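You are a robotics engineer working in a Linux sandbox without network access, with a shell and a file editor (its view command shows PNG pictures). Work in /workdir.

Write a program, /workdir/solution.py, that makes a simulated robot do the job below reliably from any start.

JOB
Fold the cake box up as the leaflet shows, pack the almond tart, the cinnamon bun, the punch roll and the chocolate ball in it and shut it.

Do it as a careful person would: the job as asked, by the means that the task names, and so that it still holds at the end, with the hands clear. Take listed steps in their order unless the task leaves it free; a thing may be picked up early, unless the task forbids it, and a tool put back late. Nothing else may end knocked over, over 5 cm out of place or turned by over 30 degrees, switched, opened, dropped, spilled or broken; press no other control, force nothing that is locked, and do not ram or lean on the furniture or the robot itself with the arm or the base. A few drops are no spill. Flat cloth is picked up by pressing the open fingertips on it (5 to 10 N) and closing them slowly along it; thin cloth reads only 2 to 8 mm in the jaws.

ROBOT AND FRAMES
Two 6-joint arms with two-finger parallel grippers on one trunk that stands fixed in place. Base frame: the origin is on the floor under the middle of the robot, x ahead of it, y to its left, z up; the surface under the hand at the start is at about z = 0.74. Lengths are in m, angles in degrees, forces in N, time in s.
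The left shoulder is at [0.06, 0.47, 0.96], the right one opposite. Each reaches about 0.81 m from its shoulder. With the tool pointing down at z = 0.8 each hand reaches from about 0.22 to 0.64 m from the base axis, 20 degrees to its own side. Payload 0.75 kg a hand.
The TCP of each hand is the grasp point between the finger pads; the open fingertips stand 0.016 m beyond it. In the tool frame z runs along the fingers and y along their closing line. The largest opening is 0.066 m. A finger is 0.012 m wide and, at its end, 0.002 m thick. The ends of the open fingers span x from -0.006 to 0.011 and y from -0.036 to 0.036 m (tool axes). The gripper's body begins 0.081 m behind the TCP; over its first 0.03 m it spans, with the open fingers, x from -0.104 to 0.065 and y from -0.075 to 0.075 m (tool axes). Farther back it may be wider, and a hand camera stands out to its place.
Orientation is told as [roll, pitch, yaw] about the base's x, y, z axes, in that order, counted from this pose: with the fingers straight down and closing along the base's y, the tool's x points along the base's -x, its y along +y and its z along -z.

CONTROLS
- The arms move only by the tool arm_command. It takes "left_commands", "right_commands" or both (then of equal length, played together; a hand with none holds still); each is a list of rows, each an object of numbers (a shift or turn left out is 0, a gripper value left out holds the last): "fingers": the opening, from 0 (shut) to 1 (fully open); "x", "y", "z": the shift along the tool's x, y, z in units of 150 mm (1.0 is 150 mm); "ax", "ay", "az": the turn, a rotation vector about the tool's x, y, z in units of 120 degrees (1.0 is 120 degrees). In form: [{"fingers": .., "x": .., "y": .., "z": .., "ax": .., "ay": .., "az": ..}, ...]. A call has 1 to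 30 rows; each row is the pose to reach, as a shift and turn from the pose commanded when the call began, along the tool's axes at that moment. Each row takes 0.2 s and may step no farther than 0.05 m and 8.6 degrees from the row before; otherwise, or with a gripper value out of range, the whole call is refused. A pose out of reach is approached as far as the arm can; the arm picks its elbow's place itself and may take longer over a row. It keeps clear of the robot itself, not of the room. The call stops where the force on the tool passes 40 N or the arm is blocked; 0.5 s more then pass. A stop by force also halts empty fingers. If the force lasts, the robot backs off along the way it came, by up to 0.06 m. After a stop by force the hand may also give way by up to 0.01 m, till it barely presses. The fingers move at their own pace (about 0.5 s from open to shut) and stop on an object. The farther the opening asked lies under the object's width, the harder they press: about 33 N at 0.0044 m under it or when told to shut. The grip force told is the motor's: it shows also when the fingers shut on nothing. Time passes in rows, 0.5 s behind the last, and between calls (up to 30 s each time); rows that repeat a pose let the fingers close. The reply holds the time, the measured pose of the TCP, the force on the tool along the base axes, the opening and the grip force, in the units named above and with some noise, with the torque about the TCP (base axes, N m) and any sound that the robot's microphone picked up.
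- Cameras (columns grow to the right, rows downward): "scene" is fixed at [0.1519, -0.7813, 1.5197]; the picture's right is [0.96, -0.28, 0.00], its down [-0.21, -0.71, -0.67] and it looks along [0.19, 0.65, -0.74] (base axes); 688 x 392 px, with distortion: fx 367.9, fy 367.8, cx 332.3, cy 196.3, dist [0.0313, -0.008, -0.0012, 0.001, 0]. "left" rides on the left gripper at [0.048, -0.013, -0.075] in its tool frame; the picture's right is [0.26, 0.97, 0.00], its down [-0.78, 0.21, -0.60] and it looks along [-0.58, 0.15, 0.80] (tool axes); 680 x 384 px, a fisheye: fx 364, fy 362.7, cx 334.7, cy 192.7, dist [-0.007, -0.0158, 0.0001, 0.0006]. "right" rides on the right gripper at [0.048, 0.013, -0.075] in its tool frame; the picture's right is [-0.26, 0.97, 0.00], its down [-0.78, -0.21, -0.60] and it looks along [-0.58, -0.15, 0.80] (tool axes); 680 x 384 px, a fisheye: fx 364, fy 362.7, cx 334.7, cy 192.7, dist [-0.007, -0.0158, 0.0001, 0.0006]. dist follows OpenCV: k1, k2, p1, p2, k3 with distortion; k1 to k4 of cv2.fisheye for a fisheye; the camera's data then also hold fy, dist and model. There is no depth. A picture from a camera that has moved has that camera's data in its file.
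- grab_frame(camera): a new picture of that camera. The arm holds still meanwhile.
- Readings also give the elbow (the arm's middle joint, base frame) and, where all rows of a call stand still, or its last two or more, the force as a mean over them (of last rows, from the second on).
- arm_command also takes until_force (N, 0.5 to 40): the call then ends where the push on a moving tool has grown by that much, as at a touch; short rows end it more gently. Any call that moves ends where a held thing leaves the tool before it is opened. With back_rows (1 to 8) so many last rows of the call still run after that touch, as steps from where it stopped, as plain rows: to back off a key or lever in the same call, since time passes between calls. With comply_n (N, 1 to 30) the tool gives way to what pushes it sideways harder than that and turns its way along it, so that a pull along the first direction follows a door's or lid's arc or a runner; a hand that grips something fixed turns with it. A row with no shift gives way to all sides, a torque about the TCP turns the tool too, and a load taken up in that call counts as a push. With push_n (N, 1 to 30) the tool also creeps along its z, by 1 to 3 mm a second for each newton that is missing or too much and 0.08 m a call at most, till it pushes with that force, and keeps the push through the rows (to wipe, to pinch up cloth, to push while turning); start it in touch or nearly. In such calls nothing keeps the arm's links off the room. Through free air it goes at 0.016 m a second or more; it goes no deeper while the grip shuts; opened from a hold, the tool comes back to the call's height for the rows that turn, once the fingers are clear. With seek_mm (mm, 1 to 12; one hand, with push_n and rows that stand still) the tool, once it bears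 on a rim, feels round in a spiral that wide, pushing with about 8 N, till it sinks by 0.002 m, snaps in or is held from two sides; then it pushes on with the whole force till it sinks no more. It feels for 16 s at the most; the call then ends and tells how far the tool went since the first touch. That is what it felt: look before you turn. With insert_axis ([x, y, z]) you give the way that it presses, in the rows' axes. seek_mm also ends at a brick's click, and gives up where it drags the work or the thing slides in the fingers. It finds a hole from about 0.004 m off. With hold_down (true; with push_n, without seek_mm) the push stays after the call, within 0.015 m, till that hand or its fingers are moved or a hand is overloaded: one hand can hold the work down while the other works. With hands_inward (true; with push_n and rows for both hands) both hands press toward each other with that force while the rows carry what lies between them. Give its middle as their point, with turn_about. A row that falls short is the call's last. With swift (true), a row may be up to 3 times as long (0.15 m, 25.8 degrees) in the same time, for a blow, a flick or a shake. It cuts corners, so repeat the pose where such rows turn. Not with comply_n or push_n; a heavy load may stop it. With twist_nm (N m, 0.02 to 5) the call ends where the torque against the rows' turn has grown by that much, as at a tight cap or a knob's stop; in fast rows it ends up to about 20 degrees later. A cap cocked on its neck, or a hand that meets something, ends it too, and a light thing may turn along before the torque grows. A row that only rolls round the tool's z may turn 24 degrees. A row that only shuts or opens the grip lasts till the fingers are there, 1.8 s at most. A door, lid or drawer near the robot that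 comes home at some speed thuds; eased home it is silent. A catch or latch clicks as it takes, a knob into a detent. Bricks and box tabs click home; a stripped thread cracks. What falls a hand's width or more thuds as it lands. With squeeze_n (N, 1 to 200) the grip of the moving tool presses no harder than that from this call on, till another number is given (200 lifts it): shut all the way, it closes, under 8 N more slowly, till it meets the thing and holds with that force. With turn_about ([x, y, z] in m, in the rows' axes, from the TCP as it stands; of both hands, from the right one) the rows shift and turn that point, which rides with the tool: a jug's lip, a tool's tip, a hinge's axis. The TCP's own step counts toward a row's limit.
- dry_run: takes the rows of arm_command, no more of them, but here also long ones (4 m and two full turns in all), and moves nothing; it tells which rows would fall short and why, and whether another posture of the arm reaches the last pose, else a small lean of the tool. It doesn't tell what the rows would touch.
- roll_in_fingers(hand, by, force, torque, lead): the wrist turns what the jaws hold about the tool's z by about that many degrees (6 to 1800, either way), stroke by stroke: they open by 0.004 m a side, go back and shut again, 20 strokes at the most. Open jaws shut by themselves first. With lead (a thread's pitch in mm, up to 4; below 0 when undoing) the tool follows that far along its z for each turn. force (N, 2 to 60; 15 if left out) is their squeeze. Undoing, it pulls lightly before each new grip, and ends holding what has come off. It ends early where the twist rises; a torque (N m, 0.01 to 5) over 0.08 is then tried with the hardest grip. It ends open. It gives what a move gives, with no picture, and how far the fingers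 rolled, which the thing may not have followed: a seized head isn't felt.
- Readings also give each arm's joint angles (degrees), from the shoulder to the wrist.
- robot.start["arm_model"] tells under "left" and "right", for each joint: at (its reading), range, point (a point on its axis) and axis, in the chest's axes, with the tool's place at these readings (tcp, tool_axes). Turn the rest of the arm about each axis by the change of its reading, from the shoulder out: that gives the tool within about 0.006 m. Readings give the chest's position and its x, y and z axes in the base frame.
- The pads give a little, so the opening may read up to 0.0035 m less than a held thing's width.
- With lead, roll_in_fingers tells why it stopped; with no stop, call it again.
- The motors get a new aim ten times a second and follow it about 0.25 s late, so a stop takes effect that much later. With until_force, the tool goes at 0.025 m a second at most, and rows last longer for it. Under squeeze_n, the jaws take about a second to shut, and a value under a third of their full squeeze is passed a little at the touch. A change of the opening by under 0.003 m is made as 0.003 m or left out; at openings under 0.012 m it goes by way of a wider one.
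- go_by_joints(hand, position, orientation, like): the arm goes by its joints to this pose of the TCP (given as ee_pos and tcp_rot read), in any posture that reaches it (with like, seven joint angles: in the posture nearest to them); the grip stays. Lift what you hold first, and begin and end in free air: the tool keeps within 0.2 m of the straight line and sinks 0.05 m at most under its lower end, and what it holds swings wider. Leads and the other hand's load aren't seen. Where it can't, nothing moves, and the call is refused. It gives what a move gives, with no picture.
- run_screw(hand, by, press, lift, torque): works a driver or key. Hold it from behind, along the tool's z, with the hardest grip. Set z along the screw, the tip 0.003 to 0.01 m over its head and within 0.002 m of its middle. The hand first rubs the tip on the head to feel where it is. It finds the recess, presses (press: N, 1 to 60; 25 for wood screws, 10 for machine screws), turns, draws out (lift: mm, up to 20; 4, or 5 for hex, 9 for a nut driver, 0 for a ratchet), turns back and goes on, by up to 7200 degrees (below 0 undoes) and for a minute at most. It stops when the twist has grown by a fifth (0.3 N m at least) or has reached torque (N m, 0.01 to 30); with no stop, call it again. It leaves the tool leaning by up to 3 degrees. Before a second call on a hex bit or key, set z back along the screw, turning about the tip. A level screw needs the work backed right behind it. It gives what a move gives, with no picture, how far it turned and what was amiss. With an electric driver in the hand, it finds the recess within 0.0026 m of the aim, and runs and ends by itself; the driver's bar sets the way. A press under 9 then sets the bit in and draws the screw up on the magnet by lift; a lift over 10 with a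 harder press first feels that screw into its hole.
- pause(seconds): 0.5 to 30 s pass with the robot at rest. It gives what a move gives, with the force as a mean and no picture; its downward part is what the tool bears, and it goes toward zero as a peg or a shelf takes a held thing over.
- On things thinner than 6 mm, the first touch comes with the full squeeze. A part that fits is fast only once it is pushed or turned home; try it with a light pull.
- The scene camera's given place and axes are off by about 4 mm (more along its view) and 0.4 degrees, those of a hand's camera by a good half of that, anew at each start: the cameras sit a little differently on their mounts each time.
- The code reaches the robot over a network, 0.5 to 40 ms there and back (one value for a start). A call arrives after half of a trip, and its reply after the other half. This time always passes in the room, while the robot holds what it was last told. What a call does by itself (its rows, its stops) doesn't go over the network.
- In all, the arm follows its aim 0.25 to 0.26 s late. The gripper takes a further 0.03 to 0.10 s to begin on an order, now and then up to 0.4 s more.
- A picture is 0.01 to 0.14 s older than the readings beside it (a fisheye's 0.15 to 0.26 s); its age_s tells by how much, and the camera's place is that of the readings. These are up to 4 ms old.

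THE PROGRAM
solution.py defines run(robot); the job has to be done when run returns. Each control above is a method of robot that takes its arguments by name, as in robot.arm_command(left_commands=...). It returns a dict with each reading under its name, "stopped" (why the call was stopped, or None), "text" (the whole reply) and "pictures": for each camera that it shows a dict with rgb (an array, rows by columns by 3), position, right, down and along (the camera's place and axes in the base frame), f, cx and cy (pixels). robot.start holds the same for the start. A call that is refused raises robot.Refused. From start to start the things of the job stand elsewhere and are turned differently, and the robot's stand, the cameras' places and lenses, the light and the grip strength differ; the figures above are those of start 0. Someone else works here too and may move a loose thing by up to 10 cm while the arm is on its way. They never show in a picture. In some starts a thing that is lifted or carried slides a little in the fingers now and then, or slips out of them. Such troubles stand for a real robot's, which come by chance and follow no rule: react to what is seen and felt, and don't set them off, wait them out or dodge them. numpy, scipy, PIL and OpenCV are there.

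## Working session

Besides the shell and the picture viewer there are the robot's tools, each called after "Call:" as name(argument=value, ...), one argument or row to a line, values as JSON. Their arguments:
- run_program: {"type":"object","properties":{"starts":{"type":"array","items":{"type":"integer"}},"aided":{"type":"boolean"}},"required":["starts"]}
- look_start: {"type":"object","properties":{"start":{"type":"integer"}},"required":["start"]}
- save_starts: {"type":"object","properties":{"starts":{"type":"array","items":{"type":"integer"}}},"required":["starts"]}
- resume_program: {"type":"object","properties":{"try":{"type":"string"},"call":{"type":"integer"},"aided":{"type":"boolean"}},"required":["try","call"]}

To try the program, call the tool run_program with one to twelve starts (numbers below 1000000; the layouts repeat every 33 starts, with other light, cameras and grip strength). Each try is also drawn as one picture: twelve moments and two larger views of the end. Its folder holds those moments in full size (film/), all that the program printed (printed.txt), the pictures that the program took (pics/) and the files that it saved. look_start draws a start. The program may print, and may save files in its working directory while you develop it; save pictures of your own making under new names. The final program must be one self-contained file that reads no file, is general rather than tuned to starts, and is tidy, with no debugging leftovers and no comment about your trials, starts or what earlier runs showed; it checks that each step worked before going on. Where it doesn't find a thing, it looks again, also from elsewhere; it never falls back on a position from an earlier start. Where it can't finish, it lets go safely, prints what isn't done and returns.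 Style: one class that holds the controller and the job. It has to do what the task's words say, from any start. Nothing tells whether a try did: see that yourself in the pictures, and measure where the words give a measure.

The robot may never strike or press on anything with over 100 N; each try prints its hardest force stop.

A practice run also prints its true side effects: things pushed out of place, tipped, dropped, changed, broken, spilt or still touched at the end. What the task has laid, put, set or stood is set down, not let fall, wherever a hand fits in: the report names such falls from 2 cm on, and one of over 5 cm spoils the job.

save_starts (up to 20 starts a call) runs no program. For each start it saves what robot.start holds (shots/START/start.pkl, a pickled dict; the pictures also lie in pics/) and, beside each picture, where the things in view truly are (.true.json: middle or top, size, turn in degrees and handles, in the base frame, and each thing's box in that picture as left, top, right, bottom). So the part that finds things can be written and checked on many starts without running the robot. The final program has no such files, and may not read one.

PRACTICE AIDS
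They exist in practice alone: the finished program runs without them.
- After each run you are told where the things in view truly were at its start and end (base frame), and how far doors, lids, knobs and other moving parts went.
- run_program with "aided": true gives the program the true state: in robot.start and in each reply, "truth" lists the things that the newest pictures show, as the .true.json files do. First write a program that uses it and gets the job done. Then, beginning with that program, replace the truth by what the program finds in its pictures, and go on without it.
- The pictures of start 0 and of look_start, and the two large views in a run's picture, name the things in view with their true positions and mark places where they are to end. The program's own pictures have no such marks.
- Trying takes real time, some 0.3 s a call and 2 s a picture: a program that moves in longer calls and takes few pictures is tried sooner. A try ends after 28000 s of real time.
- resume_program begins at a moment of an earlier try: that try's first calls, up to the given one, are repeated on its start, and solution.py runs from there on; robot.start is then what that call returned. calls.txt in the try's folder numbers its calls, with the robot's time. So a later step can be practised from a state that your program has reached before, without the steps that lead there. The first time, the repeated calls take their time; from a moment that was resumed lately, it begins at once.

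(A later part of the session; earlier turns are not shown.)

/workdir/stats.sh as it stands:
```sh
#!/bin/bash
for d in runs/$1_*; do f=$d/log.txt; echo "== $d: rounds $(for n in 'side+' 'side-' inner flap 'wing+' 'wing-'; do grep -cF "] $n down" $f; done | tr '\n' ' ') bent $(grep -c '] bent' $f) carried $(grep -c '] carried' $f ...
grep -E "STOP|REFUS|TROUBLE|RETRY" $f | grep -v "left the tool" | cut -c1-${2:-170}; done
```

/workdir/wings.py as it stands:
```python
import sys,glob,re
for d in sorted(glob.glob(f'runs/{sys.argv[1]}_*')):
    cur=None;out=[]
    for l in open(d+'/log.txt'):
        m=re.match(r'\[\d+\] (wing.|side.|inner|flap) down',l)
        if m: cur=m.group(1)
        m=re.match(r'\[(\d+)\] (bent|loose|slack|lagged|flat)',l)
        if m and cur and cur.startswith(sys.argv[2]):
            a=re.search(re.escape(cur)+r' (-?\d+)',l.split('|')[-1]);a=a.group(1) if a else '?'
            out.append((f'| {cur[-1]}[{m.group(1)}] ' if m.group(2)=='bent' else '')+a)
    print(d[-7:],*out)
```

Call:
run_program(
  starts=[116,117,118,120,123,124,125,126,127,129,130,131],
  aided=true,
)

```text
start 116: the program ran to its end; ended at 2437 s after 1806 calls; force stops 0; side effects: none; picture: runs/099_start116/film.png
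truly, at the start (base frame, m): cake box middle [0.354, -0.069, 0.741], turned 173.0 degrees; almond tart middle [0.548, 0.231, 0.752], turned -107.0 degrees; cake box inside top [0.354, -0.071, 0.742], turned 173.0 degrees; cinnamon bun middle [0.376, 0.225, 0.753], turned -144.0 degrees; punch roll middle [0.269, 0.269, 0.752], turned -73.0 degrees; chocolate ball middle [0.336, 0.418, 0.756], turned 31.0 degrees; cake box front wall middle [0.368, 0.043, 0.741], turned to -0.0 degrees (shut 90.0, open 0.0); cake box right side middle [0.245, -0.056, 0.741], turned to -0.0 degrees (shut 90.0, open 0.0); cake box wall top middle [0.371, 0.071, 0.741], turned to -0.0 degrees (shut 90.0, open 0.0); cake box left side middle [0.463, -0.083, 0.741], turned to -0.0 degrees (shut 90.0, open 0.0); cake box right front ear middle [0.259, 0.057, 0.741], turned to -0.0 degrees (shut 90.0, open 0.0); cake box back wall middle [0.34, -0.182, 0.741], turned to -0.0 degrees (shut 90.0, open 0.0); cake box inner wall middle [0.374, 0.099, 0.741], turned to -0.0 degrees (shut 90.0, open 0.0); cake box left front ear middle [0.476, 0.03, 0.741], turned to -0.0 degrees (shut 90.0, open 0.0); cake box right back ear middle [0.232, -0.168, 0.741], turned to 0.0 degrees (shut 90.0, open 0.0); cake box left back ear middle [0.449, -0.194, 0.741], turned to 0.0 degrees (shut 90.0, open 0.0)
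truly, at the end (base frame, m): cake box inside top [0.353, 0.017, 0.742], turned -180.0 degrees; cake box wall top middle [0.353, 0.103, 0.793], turned to 87.3 degrees (shut 90.0, open 0.0); cake box front wall middle [0.353, 0.105, 0.767], turned to 89.5 degrees (shut 90.0, open 0.0); cake box lid flap middle [0.353, 0.097, 0.773], turned to 88.0 degrees (shut 90.0, open 0.0); cake box inner wall middle [0.353, 0.1, 0.768], turned to 91.8 degrees (shut 90.0, open 0.0); cake box back wall middle [0.354, -0.07, 0.767], turned to 87.7 degrees (shut 90.0, open 0.0)
truly, parts that move: cake box front wall turns from 90 (shut) to 0 (open) degrees: -0 at the start, -0.1 to 92.6 on the way, 89.5 at the end; cake box right side turns from 90 (shut) to 0 (open) degrees: -0 at the start, -0 to 151.3 on the way, 90 at the end; cake box wall top turns from 90 (shut) to 0 (open) degrees: -0 at the start, -5.3 to 91.3 on the way, 87.3 at the end; cake box left side turns from 90 (shut) to 0 (open) degrees: -0 at the start, -0 to 154.5 on the way, 90.4 at the end; cake box right front ear turns from 90 (shut) to 0 (open) degrees: -0 at the start, -21.8 to 158 on the way, 89.6 at the end; cake box back wall turns from 90 (shut) to 0 (open) degrees: -0 at the start, -2.6 to 90.5 on the way, 87.7 at the end; cake box inner wall turns from 90 (shut) to 0 (open) degrees: -0 at the start, -0.2 to 134.7 on the way, 91.8 at the end; cake box left front ear turns from 90 (shut) to 0 (open) degrees: -0 at the start, -28.9 to 155 on the way, 89.6 at the end

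start 117: the program ran to its end; ended at 1441 s after 1066 calls; force stops 0; side effects: none; picture: runs/099_start117/film.png
truly, at the start (base frame, m): cake box middle [0.345, -0.104, 0.741], turned -148.0 degrees; almond tart middle [0.476, 0.293, 0.752], turned 85.0 degrees; cake box inside top [0.346, -0.105, 0.742], turned -148.0 degrees; cinnamon bun middle [0.286, 0.165, 0.753], turned -130.0 degrees; punch roll middle [0.48, 0.077, 0.752], turned -126.0 degrees; chocolate ball middle [0.549, 0.193, 0.756], turned -120.0 degrees; cake box front wall middle [0.286, -0.008, 0.741], turned to -0.0 degrees (shut 90.0, open 0.0); cake box right side middle [0.252, -0.162, 0.741], turned to -0.0 degrees (shut 90.0, open 0.0); cake box right front ear middle [0.192, -0.065, 0.741], turned to -0.0 degrees (shut 90.0, open 0.0); cake box wall top middle [0.271, 0.016, 0.741], turned to -0.0 degrees (shut 90.0, open 0.0); cake box inner wall middle [0.256, 0.04, 0.741], turned to -0.0 degrees (shut 90.0, open 0.0); cake box left side middle [0.438, -0.046, 0.741], turned to -0.0 degrees (shut 90.0, open 0.0); cake box left front ear middle [0.378, 0.05, 0.741], turned to -0.0 degrees (shut 90.0, open 0.0); cake box back wall middle [0.405, -0.2, 0.741], turned to -0.0 degrees (shut 90.0, open 0.0); cake box right back ear middle [0.312, -0.257, 0.741], turned to 0.0 degrees (shut 90.0, open 0.0); cake box left back ear middle [0.498, -0.142, 0.741], turned to 0.0 degrees (shut 90.0, open 0.0)
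truly, at the end (base frame, m): cake box inside top [0.365, 0.018, 0.742], turned -179.0 degrees; cake box wall top middle [0.364, 0.104, 0.793], turned to 84.3 degrees (shut 90.0, open 0.0); cake box right front ear middle [0.31, 0.103, 0.767], turned to 89.6 degrees (shut 90.0, open 0.0); cake box front wall middle [0.364, 0.106, 0.767], turned to 89.5 degrees (shut 90.0, open 0.0); cake box lid flap middle [0.364, 0.098, 0.773], turned to 88.1 degrees (shut 90.0, open 0.0); cake box inner wall middle [0.364, 0.101, 0.768], turned to 94.8 degrees (shut 90.0, open 0.0); cake box back wall middle [0.366, -0.069, 0.767], turned to 87.7 degrees (shut 90.0, open 0.0)
truly, parts that move: cake box front wall turns from 90 (shut) to 0 (open) degrees: -0 at the start, -1 to 91.7 on the way, 89.5 at the end; cake box right side turns from 90 (shut) to 0 (open) degrees: -0 at the start, -0 to 151.5 on the way, 90 at the end; cake box right front ear turns from 90 (shut) to 0 (open) degrees: -0 at the start, -22.1 to 159.6 on the way, 89.6 at the end; cake box wall top turns from 90 (shut) to 0 (open) degrees: -0 at the start, -0.1 to 89.5 on the way, 84.3 at the end; cake box inner wall turns from 90 (shut) to 0 (open) degrees: -0 at the start, -0.1 to 132.6 on the way, 94.8 at the end; cake box left side turns from 90 (shut) to 0 (open) degrees: -0 at the start, -0 to 154.4 on the way, 89.2 at the end; cake box left front ear turns from 90 (shut) to 0 (open) degrees: -0 at the start, -29.4 to 159.4 on the way, 89.6 at the end; cake box back wall turns from 90 (shut) to 0 (open) degrees: -0 at the start, -1.9 to 90.5 on the way, 87.7 at the end

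start 118: the program ran to its end; ended at 1470 s after 1098 calls; force stops 0; side effects: none; picture: runs/099_start118/film.png
truly, at the start (base frame, m): cake box middle [0.378, -0.213, 0.741], turned 161.0 degrees; almond tart middle [0.426, 0.063, 0.752], turned -112.0 degrees; cake box inside top [0.377, -0.214, 0.742], turned 161.0 degrees; cinnamon bun middle [0.553, 0.28, 0.753], turned 152.0 degrees; punch roll middle [0.42, 0.176, 0.752], turned 12.0 degrees; chocolate ball middle [0.564, -0.063, 0.756], turned 116.0 degrees; cake box front wall middle [0.415, -0.106, 0.741], turned to -0.0 degrees (shut 90.0, open 0.0); cake box wall top middle [0.424, -0.079, 0.741], turned to -0.0 degrees (shut 90.0, open 0.0); cake box right front ear middle [0.312, -0.069, 0.741], turned to -0.0 degrees (shut 90.0, open 0.0); cake box inner wall middle [0.433, -0.052, 0.741], turned to -0.0 degrees (shut 90.0, open 0.0); cake box right side middle [0.274, -0.177, 0.741], turned to -0.0 degrees (shut 90.0, open 0.0); cake box left front ear middle [0.518, -0.141, 0.741], turned to -0.0 degrees (shut 90.0, open 0.0); cake box left side middle [0.481, -0.248, 0.741], turned to -0.0 degrees (shut 90.0, open 0.0); cake box back wall middle [0.341, -0.319, 0.741], turned to -0.0 degrees (shut 90.0, open 0.0); cake box right back ear middle [0.238, -0.283, 0.741], turned to 0.0 degrees (shut 90.0, open 0.0); cake box left back ear middle [0.444, -0.355, 0.741], turned to 0.0 degrees (shut 90.0, open 0.0)
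truly, at the end (base frame, m): cake box inside top [0.351, 0.016, 0.742], turned -178.0 degrees; cake box wall top middle [0.349, 0.102, 0.793], turned to 84.9 degrees (shut 90.0, open 0.0); cake box front wall middle [0.349, 0.104, 0.767], turned to 89.5 degrees (shut 90.0, open 0.0); cake box right front ear middle [0.295, 0.1, 0.767], turned to 89.6 degrees (shut 90.0, open 0.0); cake box lid flap middle [0.349, 0.096, 0.774], turned to 88.3 degrees (shut 90.0, open 0.0); cake box inner wall middle [0.349, 0.099, 0.768], turned to 94.3 degrees (shut 90.0, open 0.0); cake box back wall middle [0.354, -0.071, 0.767], turned to 87.6 degrees (shut 90.0, open 0.0)
truly, parts that move: cake box front wall turns from 90 (shut) to 0 (open) degrees: -0 at the start, -0.1 to 90.8 on the way, 89.5 at the end; cake box wall top turns from 90 (shut) to 0 (open) degrees: -0 at the start, -2.8 to 89.7 on the way, 84.9 at the end; cake box right front ear turns from 90 (shut) to 0 (open) degrees: -0 at the start, -38.5 to 156.2 on the way, 89.6 at the end; cake box inner wall turns from 90 (shut) to 0 (open) degrees: -0 at the start, -0 to 128.2 on the way, 94.3 at the end; cake box right side turns from 90 (shut) to 0 (open) degrees: -0 at the start, -0 to 156.9 on the way, 90.5 at the end; cake box left front ear turns from 90 (shut) to 0 (open) degrees: -0 at the start, -30.7 to 151.5 on the way, 89.6 at the end; cake box left side turns from 90 (shut) to 0 (open) degrees: -0 at the start, -0 to 154.9 on the way, 89.1 at the end; cake box back wall turns from 90 (shut) to 0 (open) degrees: -0 at the start, -2 to 90.5 on the way, 87.6 at the end

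start 120: the program ran to its end; ended at 1498 s after 1097 calls; force stops 0; side effects: none; picture: runs/099_start120/film.png
truly, at the start (base frame, m): cake box middle [0.373, -0.157, 0.741], turned -169.0 degrees; almond tart middle [0.363, 0.06, 0.752], turned -7.0 degrees; cake box inside top [0.373, -0.158, 0.742], turned -169.0 degrees; cinnamon bun middle [0.501, 0.266, 0.753], turned 31.0 degrees; punch roll middle [0.445, 0.139, 0.752], turned 136.0 degrees; chocolate ball middle [0.522, 0.012, 0.756], turned -107.0 degrees; cake box right front ear middle [0.243, -0.067, 0.741], turned to -0.0 degrees (shut 90.0, open 0.0); cake box right side middle [0.266, -0.179, 0.741], turned to -0.0 degrees (shut 90.0, open 0.0); cake box front wall middle [0.351, -0.046, 0.741], turned to -0.0 degrees (shut 90.0, open 0.0); cake box wall top middle [0.345, -0.018, 0.741], turned to -0.0 degrees (shut 90.0, open 0.0); cake box inner wall middle [0.34, 0.009, 0.741], turned to -0.0 degrees (shut 90.0, open 0.0); cake box right back ear middle [0.288, -0.289, 0.741], turned to 0.0 degrees (shut 90.0, open 0.0); cake box left front ear middle [0.458, -0.024, 0.741], turned to -0.0 degrees (shut 90.0, open 0.0); cake box back wall middle [0.395, -0.268, 0.741], turned to -0.0 degrees (shut 90.0, open 0.0); cake box left side middle [0.481, -0.136, 0.741], turned to -0.0 degrees (shut 90.0, open 0.0); cake box left back ear middle [0.502, -0.246, 0.741], turned to 0.0 degrees (shut 90.0, open 0.0)
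truly, at the end (base frame, m): cake box inside top [0.354, 0.019, 0.742], turned -180.0 degrees; cake box wall top middle [0.354, 0.105, 0.793], turned to 85.1 degrees (shut 90.0, open 0.0); cake box front wall middle [0.354, 0.108, 0.767], turned to 89.5 degrees (shut 90.0, open 0.0); cake box lid flap middle [0.354, 0.099, 0.773], turned to 88.0 degrees (shut 90.0, open 0.0); cake box inner wall middle [0.354, 0.103, 0.768], turned to 94.1 degrees (shut 90.0, open 0.0); cake box back wall middle [0.354, -0.068, 0.767], turned to 87.7 degrees (shut 90.0, open 0.0)
truly, parts that move: cake box right front ear turns from 90 (shut) to 0 (open) degrees: -0 at the start, -30.5 to 159.6 on the way, 89.6 at the end; cake box right side turns from 90 (shut) to 0 (open) degrees: -0 at the start, -0 to 155 on the way, 90 at the end; cake box front wall turns from 90 (shut) to 0 (open) degrees: -0 at the start, -0.1 to 90.5 on the way, 89.5 at the end; cake box wall top turns from 90 (shut) to 0 (open) degrees: -0 at the start, -2.6 to 89.5 on the way, 85.1 at the end; cake box inner wall turns from 90 (shut) to 0 (open) degrees: -0 at the start, -0.1 to 127.7 on the way, 94.1 at the end; cake box right back ear turns from 90 (shut) to 0 (open) degrees: 0 at the start, -30.8 to 172 on the way, 89.5 at the end; cake box left front ear turns from 90 (shut) to 0 (open) degrees: -0 at the start, -25.9 to 154.7 on the way, 89.6 at the end; cake box back wall turns from 90 (shut) to 0 (open) degrees: -0 at the start, -3 to 90.5 on the way, 87.7 at the end

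start 123: the program ran to its end; ended at 1878 s after 1436 calls; force stops 0; side effects: none; picture: runs/099_start123/film.png
truly, at the start (base frame, m): cake box middle [0.452, -0.161, 0.741], turned 175.0 degrees; almond tart middle [0.332, 0.276, 0.752], turned 85.0 degrees; cake box inside top [0.452, -0.162, 0.742], turned 175.0 degrees; cinnamon bun middle [0.475, 0.135, 0.753], turned 3.0 degrees; punch roll middle [0.357, 0.163, 0.752], turned 149.0 degrees; chocolate ball middle [0.412, 0.229, 0.756], turned 78.0 degrees; cake box right front ear middle [0.354, -0.037, 0.741], turned to -0.0 degrees (shut 90.0, open 0.0); cake box right side middle [0.343, -0.151, 0.741], turned to -0.0 degrees (shut 90.0, open 0.0); cake box front wall middle [0.462, -0.048, 0.741], turned to -0.0 degrees (shut 90.0, open 0.0); cake box wall top middle [0.465, -0.02, 0.741], turned to -0.0 degrees (shut 90.0, open 0.0); cake box inner wall middle [0.467, 0.008, 0.741], turned to -0.0 degrees (shut 90.0, open 0.0); cake box right back ear middle [0.333, -0.263, 0.741], turned to 0.0 degrees (shut 90.0, open 0.0); cake box left front ear middle [0.571, -0.057, 0.741], turned to -0.0 degrees (shut 90.0, open 0.0); cake box back wall middle [0.442, -0.273, 0.741], turned to -0.0 degrees (shut 90.0, open 0.0); cake box left side middle [0.561, -0.171, 0.741], turned to -0.0 degrees (shut 90.0, open 0.0); cake box left back ear middle [0.551, -0.283, 0.741], turned to 0.0 degrees (shut 90.0, open 0.0)
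truly, at the end (base frame, m): cake box inside top [0.357, 0.022, 0.742], turned -179.0 degrees; cake box wall top middle [0.355, 0.108, 0.793], turned to 84.4 degrees (shut 90.0, open 0.0); cake box front wall middle [0.355, 0.11, 0.767], turned to 89.5 degrees (shut 90.0, open 0.0); cake box inner wall middle [0.355, 0.105, 0.768], turned to 94.8 degrees (shut 90.0, open 0.0); cake box lid flap middle [0.355, 0.102, 0.771], turned to 87.5 degrees (shut 90.0, open 0.0); cake box right back ear middle [0.304, -0.063, 0.767], turned to 89.5 degrees (shut 90.0, open 0.0); cake box back wall middle [0.36, -0.065, 0.767], turned to 87.7 degrees (shut 90.0, open 0.0)
truly, parts that move: cake box right front ear turns from 90 (shut) to 0 (open) degrees: -0 at the start, -32.1 to 159.2 on the way, 89.6 at the end; cake box right side turns from 90 (shut) to 0 (open) degrees: -0 at the start, -0 to 155.2 on the way, 89.5 at the end; cake box front wall turns from 90 (shut) to 0 (open) degrees: -0 at the start, -0.1 to 90.5 on the way, 89.5 at the end; cake box wall top turns from 90 (shut) to 0 (open) degrees: -0 at the start, -0 to 89.4 on the way, 84.4 at the end; cake box inner wall turns from 90 (shut) to 0 (open) degrees: -0 at the start, -0.1 to 127.5 on the way, 94.8 at the end; cake box right back ear turns from 90 (shut) to 0 (open) degrees: 0 at the start, -32.5 to 172 on the way, 89.5 at the end; cake box left front ear turns from 90 (shut) to 0 (open) degrees: -0 at the start, -31.6 to 153.9 on the way, 89.6 at the end; cake box back wall turns from 90 (shut) to 0 (open) degrees: -0 at the start, -2 to 90.5 on the way, 87.7 at the end

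start 124: the program ran to its end; ended at 2339 s after 1722 calls; force stops 0; side effects: none; picture: runs/099_start124/film.png
truly, at the start (base frame, m): cake box middle [0.382, -0.135, 0.741], turned -169.0 degrees; almond tart middle [0.302, 0.163, 0.752], turned -117.0 degrees; cake box inside top [0.382, -0.136, 0.742], turned -169.0 degrees; cinnamon bun middle [0.551, 0.305, 0.753], turned -130.0 degrees; punch roll middle [0.598, 0.084, 0.752], turned -87.0 degrees; chocolate ball middle [0.475, 0.269, 0.756], turned -83.0 degrees; cake box front wall middle [0.36, -0.024, 0.741], turned to -0.0 degrees (shut 90.0, open 0.0); cake box right side middle [0.275, -0.156, 0.741], turned to -0.0 degrees (shut 90.0, open 0.0); cake box right front ear middle [0.253, -0.044, 0.741], turned to -0.0 degrees (shut 90.0, open 0.0); cake box wall top middle [0.355, 0.004, 0.741], turned to -0.0 degrees (shut 90.0, open 0.0); cake box inner wall middle [0.35, 0.031, 0.741], turned to -0.0 degrees (shut 90.0, open 0.0); cake box left side middle [0.49, -0.114, 0.741], turned to -0.0 degrees (shut 90.0, open 0.0); cake box left front ear middle [0.468, -0.002, 0.741], turned to -0.0 degrees (shut 90.0, open 0.0); cake box back wall middle [0.404, -0.246, 0.741], turned to -0.0 degrees (shut 90.0, open 0.0); cake box right back ear middle [0.297, -0.266, 0.741], turned to 0.0 degrees (shut 90.0, open 0.0); cake box left back ear middle [0.511, -0.224, 0.741], turned to 0.0 degrees (shut 90.0, open 0.0)
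truly, at the end (base frame, m): cake box inside top [0.356, 0.01, 0.742], turned -179.0 degrees; cake box wall top middle [0.355, 0.096, 0.793], turned to 87.8 degrees (shut 90.0, open 0.0); cake box front wall middle [0.355, 0.099, 0.767], turned to 89.5 degrees (shut 90.0, open 0.0); cake box lid flap middle [0.355, 0.09, 0.774], turned to 88.4 degrees (shut 90.0, open 0.0); cake box back wall middle [0.358, -0.077, 0.767], turned to 87.6 degrees (shut 90.0, open 0.0)
truly, parts that move: cake box front wall turns from 90 (shut) to 0 (open) degrees: -0 at the start, -5.7 to 90.5 on the way, 89.5 at the end; cake box right side turns from 90 (shut) to 0 (open) degrees: -0 at the start, -0 to 156.9 on the way, 90.3 at the end; cake box right front ear turns from 90 (shut) to 0 (open) degrees: -0 at the start, -37.9 to 160.8 on the way, 89.6 at the end; cake box wall top turns from 90 (shut) to 0 (open) degrees: -0 at the start, -8.9 to 91.5 on the way, 87.8 at the end; cake box inner wall turns from 90 (shut) to 0 (open) degrees: -0 at the start, -0 to 126.1 on the way, 91.4 at the end; cake box left side turns from 90 (shut) to 0 (open) degrees: -0 at the start, -0 to 154.9 on the way, 90.1 at the end; cake box left front ear turns from 90 (shut) to 0 (open) degrees: -0 at the start, -30.5 to 159.6 on the way, 89.6 at the end; cake box back wall turns from 90 (shut) to 0 (open) degrees: -0 at the start, -3 to 90.5 on the way, 87.6 at the end

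start 125: the program ran to its end; ended at 1951 s after 1440 calls; force stops 0; side effects: none; picture: runs/099_start125/film.png
truly, at the start (base frame, m): cake box middle [0.455, -0.099, 0.741], turned -179.0 degrees; almond tart middle [0.335, 0.232, 0.752], turned 108.0 degrees; cake box inside top [0.455, -0.1, 0.742], turned -179.0 degrees; cinnamon bun middle [0.503, 0.174, 0.753], turned 52.0 degrees; punch roll middle [0.437, 0.248, 0.752], turned -168.0 degrees; chocolate ball middle [0.527, 0.103, 0.757], turned -4.0 degrees; cake box right side middle [0.346, -0.101, 0.741], turned to -0.0 degrees (shut 90.0, open 0.0); cake box right front ear middle [0.344, 0.013, 0.741], turned to -0.0 degrees (shut 90.0, open 0.0); cake box right back ear middle [0.348, -0.213, 0.741], turned to 0.0 degrees (shut 90.0, open 0.0); cake box front wall middle [0.453, 0.015, 0.741], turned to -0.0 degrees (shut 90.0, open 0.0); cake box back wall middle [0.458, -0.212, 0.741], turned to 0.0 degrees (shut 90.0, open 0.0); cake box wall top middle [0.452, 0.043, 0.741], turned to -0.0 degrees (shut 90.0, open 0.0); cake box inner wall middle [0.452, 0.071, 0.741], turned to -0.0 degrees (shut 90.0, open 0.0); cake box left side middle [0.565, -0.096, 0.741], turned to 0.0 degrees (shut 90.0, open 0.0); cake box right lid wing middle [0.359, -0.327, 0.741], turned to 0.0 degrees (shut 90.0, open 0.0); cake box left front ear middle [0.562, 0.018, 0.741], turned to 0.0 degrees (shut 90.0, open 0.0)
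truly, at the end (base frame, m): cake box inside top [0.36, 0.015, 0.742], turned -180.0 degrees; cake box wall top middle [0.36, 0.102, 0.793], turned to 85.8 degrees (shut 90.0, open 0.0); cake box front wall middle [0.36, 0.104, 0.767], turned to 89.5 degrees (shut 90.0, open 0.0); cake box lid flap middle [0.36, 0.095, 0.772], turned to 87.8 degrees (shut 90.0, open 0.0); cake box inner wall middle [0.36, 0.099, 0.768], turned to 93.4 degrees (shut 90.0, open 0.0); cake box back wall middle [0.36, -0.072, 0.767], turned to 87.7 degrees (shut 90.0, open 0.0)
truly, parts that move: cake box right side turns from 90 (shut) to 0 (open) degrees: -0 at the start, -0 to 156.3 on the way, 90.3 at the end; cake box right front ear turns from 90 (shut) to 0 (open) degrees: -0 at the start, -35.5 to 156.5 on the way, 89.6 at the end; cake box right back ear turns from 90 (shut) to 0 (open) degrees: 0 at the start, -36 to 172 on the way, 89.5 at the end; cake box front wall turns from 90 (shut) to 0 (open) degrees: -0 at the start, -0.1 to 90.5 on the way, 89.5 at the end; cake box back wall turns from 90 (shut) to 0 (open) degrees: 0 at the start, -2.3 to 90.5 on the way, 87.7 at the end; cake box wall top turns from 90 (shut) to 0 (open) degrees: -0 at the start, -2.8 to 90.3 on the way, 85.8 at the end; cake box inner wall turns from 90 (shut) to 0 (open) degrees: -0 at the start, -0 to 127.4 on the way, 93.4 at the end; cake box left side turns from 90 (shut) to 0 (open) degrees: 0 at the start, 0 to 154.7 on the way, 89.8 at the end

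start 126: the program ran to its end; ended at 1479 s after 1123 calls; force stops 0; side effects: none; picture: runs/099_start126/film.png
truly, at the start (base frame, m): cake box middle [0.31, -0.11, 0.741], turned -177.0 degrees; almond tart middle [0.481, 0.09, 0.752], turned 113.0 degrees; cake box inside top [0.31, -0.111, 0.742], turned -177.0 degrees; cinnamon bun middle [0.551, 0.18, 0.753], turned -135.0 degrees; punch roll middle [0.388, 0.245, 0.752], turned -137.0 degrees; chocolate ball middle [0.575, -0.032, 0.756], turned 0.0 degrees; cake box left side middle [0.419, -0.105, 0.741], turned to -0.0 degrees (shut 90.0, open 0.0); cake box front wall middle [0.305, 0.003, 0.741], turned to -0.0 degrees (shut 90.0, open 0.0); cake box left front ear middle [0.414, 0.009, 0.741], turned to -0.0 degrees (shut 90.0, open 0.0); cake box back wall middle [0.315, -0.223, 0.741], turned to -0.0 degrees (shut 90.0, open 0.0); cake box wall top middle [0.304, 0.032, 0.741], turned to -0.0 degrees (shut 90.0, open 0.0); cake box right side middle [0.2, -0.115, 0.741], turned to -0.0 degrees (shut 90.0, open 0.0); cake box left back ear middle [0.424, -0.217, 0.741], turned to 0.0 degrees (shut 90.0, open 0.0); cake box inner wall middle [0.302, 0.06, 0.741], turned to -0.0 degrees (shut 90.0, open 0.0); cake box right front ear middle [0.196, -0.001, 0.741], turned to -0.0 degrees (shut 90.0, open 0.0); cake box right back ear middle [0.206, -0.227, 0.741], turned to 0.0 degrees (shut 90.0, open 0.0)
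truly, at the end (base frame, m): cake box inside top [0.356, 0.02, 0.742], turned -179.0 degrees; cake box wall top middle [0.356, 0.106, 0.793], turned to 85.1 degrees (shut 90.0, open 0.0); cake box front wall middle [0.356, 0.109, 0.767], turned to 89.5 degrees (shut 90.0, open 0.0); cake box lid flap middle [0.356, 0.1, 0.772], turned to 88.0 degrees (shut 90.0, open 0.0); cake box inner wall middle [0.356, 0.103, 0.768], turned to 94.1 degrees (shut 90.0, open 0.0); cake box back wall middle [0.357, -0.067, 0.767], turned to 87.7 degrees (shut 90.0, open 0.0)
truly, parts that move: cake box left side turns from 90 (shut) to 0 (open) degrees: -0 at the start, -0 to 152.5 on the way, 89.2 at the end; cake box front wall turns from 90 (shut) to 0 (open) degrees: -0 at the start, -0.1 to 90.5 on the way, 89.5 at the end; cake box left front ear turns from 90 (shut) to 0 (open) degrees: -0 at the start, -24.9 to 153.3 on the way, 89.6 at the end; cake box back wall turns from 90 (shut) to 0 (open) degrees: -0 at the start, -2.2 to 90.5 on the way, 87.7 at the end; cake box wall top turns from 90 (shut) to 0 (open) degrees: -0 at the start, -0.1 to 89.9 on the way, 85.1 at the end; cake box right side turns from 90 (shut) to 0 (open) degrees: -0 at the start, -0 to 154.4 on the way, 90.6 at the end; cake box left back ear turns from 90 (shut) to 0 (open) degrees: 0 at the start, -25.2 to 172 on the way, 89.5 at the end; cake box inner wall turns from 90 (shut) to 0 (open) degrees: -0 at the start, -0 to 126.4 on the way, 94.1 at the end

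start 127: the program ran to its end; ended at 1483 s after 1136 calls; force stops 1, the hardest at 40 N; side effects: none; picture: runs/099_start127/film.png
truly, at the start (base frame, m): cake box middle [0.349, -0.249, 0.741], turned 167.0 degrees; almond tart middle [0.412, 0.036, 0.752], turned 81.0 degrees; cake box inside top [0.349, -0.25, 0.742], turned 167.0 degrees; cinnamon bun middle [0.583, 0.078, 0.753], turned -101.0 degrees; punch roll middle [0.266, 0.167, 0.752], turned 53.0 degrees; chocolate ball middle [0.298, 0.084, 0.756], turned -142.0 degrees; cake box front wall middle [0.374, -0.138, 0.741], turned to -0.0 degrees (shut 90.0, open 0.0); cake box wall top middle [0.38, -0.111, 0.741], turned to -0.0 degrees (shut 90.0, open 0.0); cake box inner wall middle [0.386, -0.083, 0.741], turned to -0.0 degrees (shut 90.0, open 0.0); cake box left front ear middle [0.481, -0.162, 0.741], turned to -0.0 degrees (shut 90.0, open 0.0); cake box left side middle [0.456, -0.273, 0.741], turned to -0.0 degrees (shut 90.0, open 0.0); cake box right front ear middle [0.267, -0.113, 0.741], turned to -0.0 degrees (shut 90.0, open 0.0); cake box right side middle [0.242, -0.225, 0.741], turned to -0.0 degrees (shut 90.0, open 0.0); cake box back wall middle [0.324, -0.359, 0.741], turned to -0.0 degrees (shut 90.0, open 0.0); cake box left back ear middle [0.431, -0.382, 0.741], turned to 0.0 degrees (shut 90.0, open 0.0); cake box right back ear middle [0.218, -0.334, 0.741], turned to 0.0 degrees (shut 90.0, open 0.0)
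truly, at the end (base frame, m): cake box inside top [0.361, 0.02, 0.742], turned -179.0 degrees; cake box wall top middle [0.359, 0.106, 0.793], turned to 85.9 degrees (shut 90.0, open 0.0); cake box front wall middle [0.359, 0.108, 0.767], turned to 89.5 degrees (shut 90.0, open 0.0); cake box lid flap middle [0.359, 0.099, 0.773], turned to 88.0 degrees (shut 90.0, open 0.0); cake box inner wall middle [0.359, 0.103, 0.768], turned to 93.3 degrees (shut 90.0, open 0.0); cake box back wall middle [0.363, -0.067, 0.767], turned to 87.7 degrees (shut 90.0, open 0.0)
truly, parts that move: cake box front wall turns from 90 (shut) to 0 (open) degrees: -0 at the start, -0.1 to 90.9 on the way, 89.5 at the end; cake box wall top turns from 90 (shut) to 0 (open) degrees: -0 at the start, -2.8 to 89.6 on the way, 85.9 at the end; cake box inner wall turns from 90 (shut) to 0 (open) degrees: -0 at the start, -0 to 129.2 on the way, 93.3 at the end; cake box left front ear turns from 90 (shut) to 0 (open) degrees: -0 at the start, -32.4 to 150.7 on the way, 89.6 at the end; cake box left side turns from 90 (shut) to 0 (open) degrees: -0 at the start, -0 to 155.5 on the way, 89.1 at the end; cake box right front ear turns from 90 (shut) to 0 (open) degrees: -0 at the start, -34.4 to 156.1 on the way, 89.6 at the end; cake box right side turns from 90 (shut) to 0 (open) degrees: -0 at the start, -0 to 156 on the way, 90 at the end; cake box back wall turns from 90 (shut) to 0 (open) degrees: -0 at the start, -2.9 to 90.5 on the way, 87.7 at the end

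start 129: the program ran to its end; ended at 1954 s after 1401 calls; force stops 0; side effects: none; picture: runs/099_start129/film.png
truly, at the start (base frame, m): cake box middle [0.333, -0.13, 0.741], turned 138.0 degrees; almond tart middle [0.466, -0.026, 0.754], turned -95.0 degrees; cake box inside top [0.332, -0.131, 0.742], turned 138.0 degrees; cinnamon bun middle [0.573, -0.009, 0.753], turned -43.0 degrees; punch roll middle [0.678, 0.13, 0.752], turned 117.0 degrees; chocolate ball middle [0.542, 0.1, 0.756], turned -70.0 degrees; cake box left side middle [0.414, -0.203, 0.741], turned to 0.0 degrees (shut 90.0, open 0.0); cake box left back ear middle [0.339, -0.286, 0.741], turned to 0.0 degrees (shut 90.0, open 0.0); cake box left front ear middle [0.49, -0.118, 0.741], turned to 0.0 degrees (shut 90.0, open 0.0); cake box back wall middle [0.257, -0.214, 0.741], turned to -0.0 degrees (shut 90.0, open 0.0); cake box front wall middle [0.409, -0.046, 0.741], turned to -0.0 degrees (shut 90.0, open 0.0); cake box leaflet middle [0.557, -0.321, 0.873], turned -135.0 degrees; cake box wall top middle [0.428, -0.025, 0.741], turned to 0.0 degrees (shut 90.0, open 0.0); cake box right side middle [0.252, -0.056, 0.741], turned to -0.0 degrees (shut 90.0, open 0.0); cake box right front ear middle [0.328, 0.028, 0.741], turned to -0.0 degrees (shut 90.0, open 0.0); cake box inner wall middle [0.447, -0.004, 0.741], turned to 0.0 degrees (shut 90.0, open 0.0)
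truly, at the end (base frame, m): cake box middle [0.398, 0.015, 0.741], turned 153.0 degrees; almond tart middle [0.374, 0.041, 0.754], turned 176.0 degrees; cake box inside top [0.397, 0.014, 0.742], turned 153.0 degrees; cinnamon bun middle [0.403, -0.041, 0.755], turned -34.0 degrees; punch roll middle [0.339, -0.014, 0.754], turned 111.0 degrees; chocolate ball middle [0.437, 0.012, 0.758], turned -73.0 degrees; cake box lid flap middle [0.301, -0.179, 0.92], turned to 79.1 degrees (shut 90.0, open 0.0); cake box left lid wing middle [0.394, -0.169, 0.854], turned to 91.8 degrees (shut 90.0, open 0.0); cake box lid middle [0.317, -0.146, 0.838], turned to 15.6 degrees (shut 90.0, open 0.0); cake box leaflet middle [0.566, -0.327, 0.873], turned -132.0 degrees; cake box right lid wing middle [0.248, -0.096, 0.853], turned to 78.8 degrees (shut 90.0, open 0.0); cake box right front ear middle [0.387, 0.115, 0.767], turned to 89.6 degrees (shut 90.0, open 0.0); cake box wall top middle [0.436, 0.091, 0.793], turned to 83.9 degrees (shut 90.0, open 0.0); cake box back wall middle [0.349, -0.082, 0.757], turned to 36.6 degrees (shut 90.0, open 0.0); cake box left back ear middle [0.41, -0.085, 0.766], turned to 92.1 degrees (shut 90.0, open 0.0); cake box front wall middle [0.437, 0.093, 0.767], turned to 89.5 degrees (shut 90.0, open 0.0)
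truly, parts that move: cake box left side turns from 90 (shut) to 0 (open) degrees: 0 at the start, 0 to 154.9 on the way, 90.5 at the end; cake box left back ear turns from 90 (shut) to 0 (open) degrees: 0 at the start, -31.8 to 172 on the way, 92.1 at the end; cake box left front ear turns from 90 (shut) to 0 (open) degrees: 0 at the start, -31.3 to 157.9 on the way, 89.6 at the end; cake box back wall turns from 90 (shut) to 0 (open) degrees: -0 at the start, -2.8 to 90.5 on the way, 36.6 at the end; cake box front wall turns from 90 (shut) to 0 (open) degrees: -0 at the start, -0.1 to 90.6 on the way, 89.5 at the end; cake box wall top turns from 90 (shut) to 0 (open) degrees: 0 at the start, -2.1 to 90.3 on the way, 83.9 at the end; cake box right side turns from 90 (shut) to 0 (open) degrees: -0 at the start, -0 to 154.5 on the way, 89.1 at the end; cake box right front ear turns from 90 (shut) to 0 (open) degrees: -0 at the start, -29.6 to 157.8 on the way, 89.6 at the end
TROUBLE in shut the lid the lid does not stay shut call 1400

start 130: the program ran to its end; ended at 1700 s after 1234 calls; force stops 0; side effects: none; picture: runs/099_start130/film.png
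truly, at the start (base frame, m): cake box middle [0.424, -0.147, 0.741], turned -171.0 degrees; almond tart middle [0.264, 0.127, 0.752], turned -43.0 degrees; cake box inside top [0.424, -0.148, 0.742], turned -171.0 degrees; cinnamon bun middle [0.423, 0.373, 0.753], turned 133.0 degrees; punch roll middle [0.431, 0.156, 0.752], turned 131.0 degrees; chocolate ball middle [0.539, 0.237, 0.756], turned -109.0 degrees; cake box right front ear middle [0.299, -0.051, 0.741], turned to -0.0 degrees (shut 90.0, open 0.0); cake box wall top middle [0.403, -0.007, 0.741], turned to -0.0 degrees (shut 90.0, open 0.0); cake box front wall middle [0.407, -0.035, 0.741], turned to -0.0 degrees (shut 90.0, open 0.0); cake box inner wall middle [0.399, 0.021, 0.741], turned to -0.0 degrees (shut 90.0, open 0.0); cake box right side middle [0.315, -0.163, 0.741], turned to -0.0 degrees (shut 90.0, open 0.0); cake box left front ear middle [0.515, -0.018, 0.741], turned to -0.0 degrees (shut 90.0, open 0.0); cake box right back ear middle [0.332, -0.275, 0.741], turned to 0.0 degrees (shut 90.0, open 0.0); cake box left side middle [0.532, -0.131, 0.741], turned to -0.0 degrees (shut 90.0, open 0.0); cake box back wall middle [0.441, -0.259, 0.741], turned to -0.0 degrees (shut 90.0, open 0.0)
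truly, at the end (base frame, m): cake box inside top [0.361, 0.006, 0.742], turned 180.0 degrees; cake box wall top middle [0.362, 0.093, 0.793], turned to 85.4 degrees (shut 90.0, open 0.0); cake box front wall middle [0.362, 0.095, 0.767], turned to 89.5 degrees (shut 90.0, open 0.0); cake box lid flap middle [0.362, 0.086, 0.772], turned to 87.9 degrees (shut 90.0, open 0.0); cake box inner wall middle [0.362, 0.09, 0.768], turned to 93.8 degrees (shut 90.0, open 0.0); cake box back wall middle [0.36, -0.081, 0.767], turned to 87.8 degrees (shut 90.0, open 0.0)
truly, parts that move: cake box right front ear turns from 90 (shut) to 0 (open) degrees: -0 at the start, -31.4 to 156.3 on the way, 89.6 at the end; cake box wall top turns from 90 (shut) to 0 (open) degrees: -0 at the start, -2.8 to 89.3 on the way, 85.4 at the end; cake box front wall turns from 90 (shut) to 0 (open) degrees: -0 at the start, -0.1 to 90.5 on the way, 89.5 at the end; cake box inner wall turns from 90 (shut) to 0 (open) degrees: -0 at the start, -0 to 127.5 on the way, 93.8 at the end; cake box right side turns from 90 (shut) to 0 (open) degrees: -0 at the start, -0 to 155 on the way, 89.6 at the end; cake box left front ear turns from 90 (shut) to 0 (open) degrees: -0 at the start, -21.1 to 161 on the way, 89.6 at the end; cake box right back ear turns from 90 (shut) to 0 (open) degrees: 0 at the start, -31.8 to 172 on the way, 90.7 at the end; cake box left side turns from 90 (shut) to 0 (open) degrees: -0 at the start, -0 to 150.3 on the way, 89.7 at the end

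start 131: the program ran to its end; ended at 2074 s after 1473 calls; force stops 3, the hardest at 42 N; side effects: none; picture: runs/099_start131/film.png
truly, at the start (base frame, m): cake box middle [0.39, -0.216, 0.741], turned -164.0 degrees; almond tart middle [0.358, 0.042, 0.752], turned 168.0 degrees; cake box inside top [0.39, -0.217, 0.742], turned -164.0 degrees; cinnamon bun middle [0.464, 0.049, 0.753], turned -25.0 degrees; punch roll middle [0.397, 0.278, 0.752], turned -37.0 degrees; chocolate ball middle [0.435, 0.127, 0.756], turned 173.0 degrees; cake box right side middle [0.285, -0.246, 0.741], turned to -0.0 degrees (shut 90.0, open 0.0); cake box front wall middle [0.359, -0.107, 0.741], turned to 0.0 degrees (shut 90.0, open 0.0); cake box wall top middle [0.351, -0.08, 0.741], turned to 0.0 degrees (shut 90.0, open 0.0); cake box right front ear middle [0.254, -0.136, 0.741], turned to 0.0 degrees (shut 90.0, open 0.0); cake box left side middle [0.495, -0.186, 0.741], turned to -0.0 degrees (shut 90.0, open 0.0); cake box back wall middle [0.421, -0.325, 0.741], turned to -0.0 degrees (shut 90.0, open 0.0); cake box inner wall middle [0.343, -0.053, 0.741], turned to 0.0 degrees (shut 90.0, open 0.0); cake box left front ear middle [0.464, -0.076, 0.741], turned to -0.0 degrees (shut 90.0, open 0.0); cake box right back ear middle [0.316, -0.354, 0.741], turned to 0.0 degrees (shut 90.0, open 0.0); cake box left back ear middle [0.526, -0.294, 0.741], turned to 0.0 degrees (shut 90.0, open 0.0)
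truly, at the end (base frame, m): cake box middle [0.364, -0.011, 0.741], turned -177.0 degrees; cake box inside top [0.364, -0.012, 0.742], turned -177.0 degrees; cake box wall top middle [0.356, 0.119, 0.773], turned to 50.3 degrees (shut 90.0, open 0.0); cake box inner wall middle [0.358, 0.095, 0.785], turned to 74.0 degrees (shut 90.0, open 0.0); cake box right back ear middle [0.314, -0.099, 0.766], turned to 89.5 degrees (shut 90.0, open 0.0); cake box back wall middle [0.369, -0.099, 0.767], turned to 87.4 degrees (shut 90.0, open 0.0); cake box front wall middle [0.358, 0.097, 0.756], turned to 34.7 degrees (shut 90.0, open 0.0); cake box lid flap middle [0.359, 0.069, 0.785], turned to 86.6 degrees (shut 90.0, open 0.0); cake box right front ear middle [0.305, 0.071, 0.766], turned to 88.3 degrees (shut 90.0, open 0.0); cake box left front ear middle [0.413, 0.078, 0.766], turned to 88.3 degrees (shut 90.0, open 0.0)
truly, parts that move: cake box right side turns from 90 (shut) to 0 (open) degrees: -0 at the start, -0 to 149.7 on the way, 91 at the end; cake box front wall turns from 90 (shut) to 0 (open) degrees: 0 at the start, -0.1 to 91 on the way, 34.7 at the end; cake box wall top turns from 90 (shut) to 0 (open) degrees: 0 at the start, -2.7 to 89.9 on the way, 50.3 at the end; cake box right front ear turns from 90 (shut) to 0 (open) degrees: 0 at the start, -17 to 150.6 on the way, 88.3 at the end; cake box left side turns from 90 (shut) to 0 (open) degrees: -0 at the start, -0 to 153.2 on the way, 91 at the end; cake box back wall turns from 90 (shut) to 0 (open) degrees: -0 at the start, -2.8 to 90.8 on the way, 87.4 at the end; cake box inner wall turns from 90 (shut) to 0 (open) degrees: 0 at the start, -0.1 to 126.6 on the way, 74 at the end;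 cake box left front ear turns from 90 (shut) to 0 (open) degrees: -0 at the start, -26.9 to 160.1 on the way, 88.3 at the end
TROUBLE in shut the lid the box is not found call 1472
```

```bash
cd /workdir; ./stats.sh 099 130 | cut -c1-210; python3 wings.py 099 wing | cut -c1-330
```

```text
== runs/099_start116: rounds 3 3 4 4 3 4  bent 6 carried 10 rolls 14 ridge 55 swept 2 grips 12 aside 0 lid 1 lowsee [763]0.75 [1033]0.70 
[741] RETRY the front wall does not lock
[1021] RETRY the front wall does not lock
== runs/099_start117: rounds 3 3 3 3 3 4  bent 6 carried 8 rolls 1 ridge 3 swept 2 grips 18 aside 2 lid 1 lowsee 
== runs/099_start118: rounds 3 4 3 3 3 4  bent 6 carried 9 rolls 1 ridge 3 swept 2 grips 21 aside 3 lid 1 lowsee [17]0.77 [140]0.77 
== runs/099_start120: rounds 3 4 3 3 3 4  bent 6 carried 9 rolls 2 ridge 7 swept 2 grips 21 aside 3 lid 1 lowsee [432]0.78 [453]0.72 
== runs/099_start123: rounds 3 4 3 4 6 4  bent 6 carried 9 rolls 1 ridge 3 swept 2 grips 18 aside 2 lid 1 lowsee 
[121] RETRY the almond tart is not found
[228] RETRY the almond tart is not found
== runs/099_start124: rounds 4 4 3 3 3 4  bent 6 carried 10 rolls 12 ridge 47 swept 2 grips 18 aside 2 lid 1 lowsee [495]0.76 [631]0.75 [734]0.70 [804]0.70 [856]0.75 [1018]0.75 [1090]0.65 [1147]0.75 
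[780] RETRY the front wall does not lock
[1070] RETRY the front wall does not lock
== runs/099_start125: rounds 3 4 3 4 3 4  bent 6 carried 10 rolls 8 ridge 31 swept 2 grips 15 aside 1 lid 1 lowsee [741]0.75 
[717] RETRY the front wall does not lock
== runs/099_start126: rounds 3 4 3 3 3 4  bent 6 carried 9 rolls 1 ridge 3 swept 2 grips 21 aside 3 lid 1 lowsee [8]0.75 [17]0.65 [17]0.65 [31]0.76 [693]0.78 [831]0.77 
== runs/099_start127: rounds 3 3 3 4 3 4  bent 6 carried 10 rolls 1 ridge 3 swept 2 grips 24 aside 4 lid 1 lowsee [17]0.71 [164]0.74 [491]0.72 [519]0.79 [831]0.78 
[193] STOP stopped in row 3 (right hand): the force on the tool passed its limit at 40 N (the readings are from after the stop); t
== runs/099_start129: rounds 4 4 3 3 3 4  bent 10 carried 9 rolls 2 ridge 6 swept 2 grips 27 aside 5 lid 9 lowsee [556]0.59 [620]0.64 [631]0.65 [682]0.73 [957]0.73 [1222]0.17 [1225]0.63 [1225]0.73 
[1330] RETRY the lid does not stay shut
[1365] RETRY the lid does not stay shut
[1400] RETRY the lid does not stay shut
TROUBLE the lid does not stay shut
== runs/099_start130: rounds 3 4 3 4 3 4  bent 10 carried 8 rolls 2 ridge 7 swept 2 grips 18 aside 2 lid 1 lowsee [580]0.75 [1219]0.74 
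== runs/099_start131: rounds 4 4 3 3 4 4  bent 11 carried 11 rolls 1 ridge 3 swept 2 grips 21 aside 3 lid 4 lowsee [1195]0.30 [1198]0.66 [1260]0.72 [1264]0.72 [1266]0.77 [1284]0.54 [1287]0.27 [1287]0.27 [1290]0
[1188] STOP stopped in row 13 (right hand): the force on the tool passed its limit at 42 N (the readings are from after the stop);
[1215] STOP stopped in row 13 (right hand): the force on the tool passed its limit at 41 N (the readings are from after the stop);
[1240] STOP stopped in row 13 (right hand): the force on the tool passed its limit at 42 N (the readings are from after the stop);
[1260] RETRY the lid does not stay shut
[1429] RETRY the box is not found
[1472] RETRY the box is not found
TROUBLE the box is not found
tart116 | +[1453] 134 149 149 172 | -[1572] 135 144 141 172
tart117 | +[721] 135 155 156 172 | -[842] 135 155 152 172
tart118 | +[745] 134 154 152 172 | -[859] 135 152 150 172
tart120 | +[777] 134 153 150 172 | -[895] 136 152 151 172
tart123 | +[1068] 134 153 154 172 | -[1189] 136 149 152 172
tart124 | +[1387] 135 151 154 172 | -[1507] 135 145 148 172
tart125 | +[1106] 134 149 152 172 | -[1226] 135 144 146 172
tart126 | +[779] 134 152 151 172 | -[900] 136 150 153 172
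tart127 | +[778] 134 148 154 172 | -[903] 135 144 151 172
tart129 | +[883] 134 150 125 160 | +[900] 135 153 127 90 | -[1026] 135 150 99 83 | -[1045] 134 148 90 84 | -[1065] 134 147 148 172
tart130 | +[838] 135 153 152 172 | -[962] 135 144 89 84 | -[980] 135 143 89 87 | -[997] 135 143 95 88 | -[1017] 135 145 125 90
tart131 | +[791] 134 149 90 82 | +[811] 134 150 148 172 | -[933] 136 148 90 86 | -[953] 135 142 90 85 | -[972] 136 145 91 89 | -[990] 136 146 95 90
```

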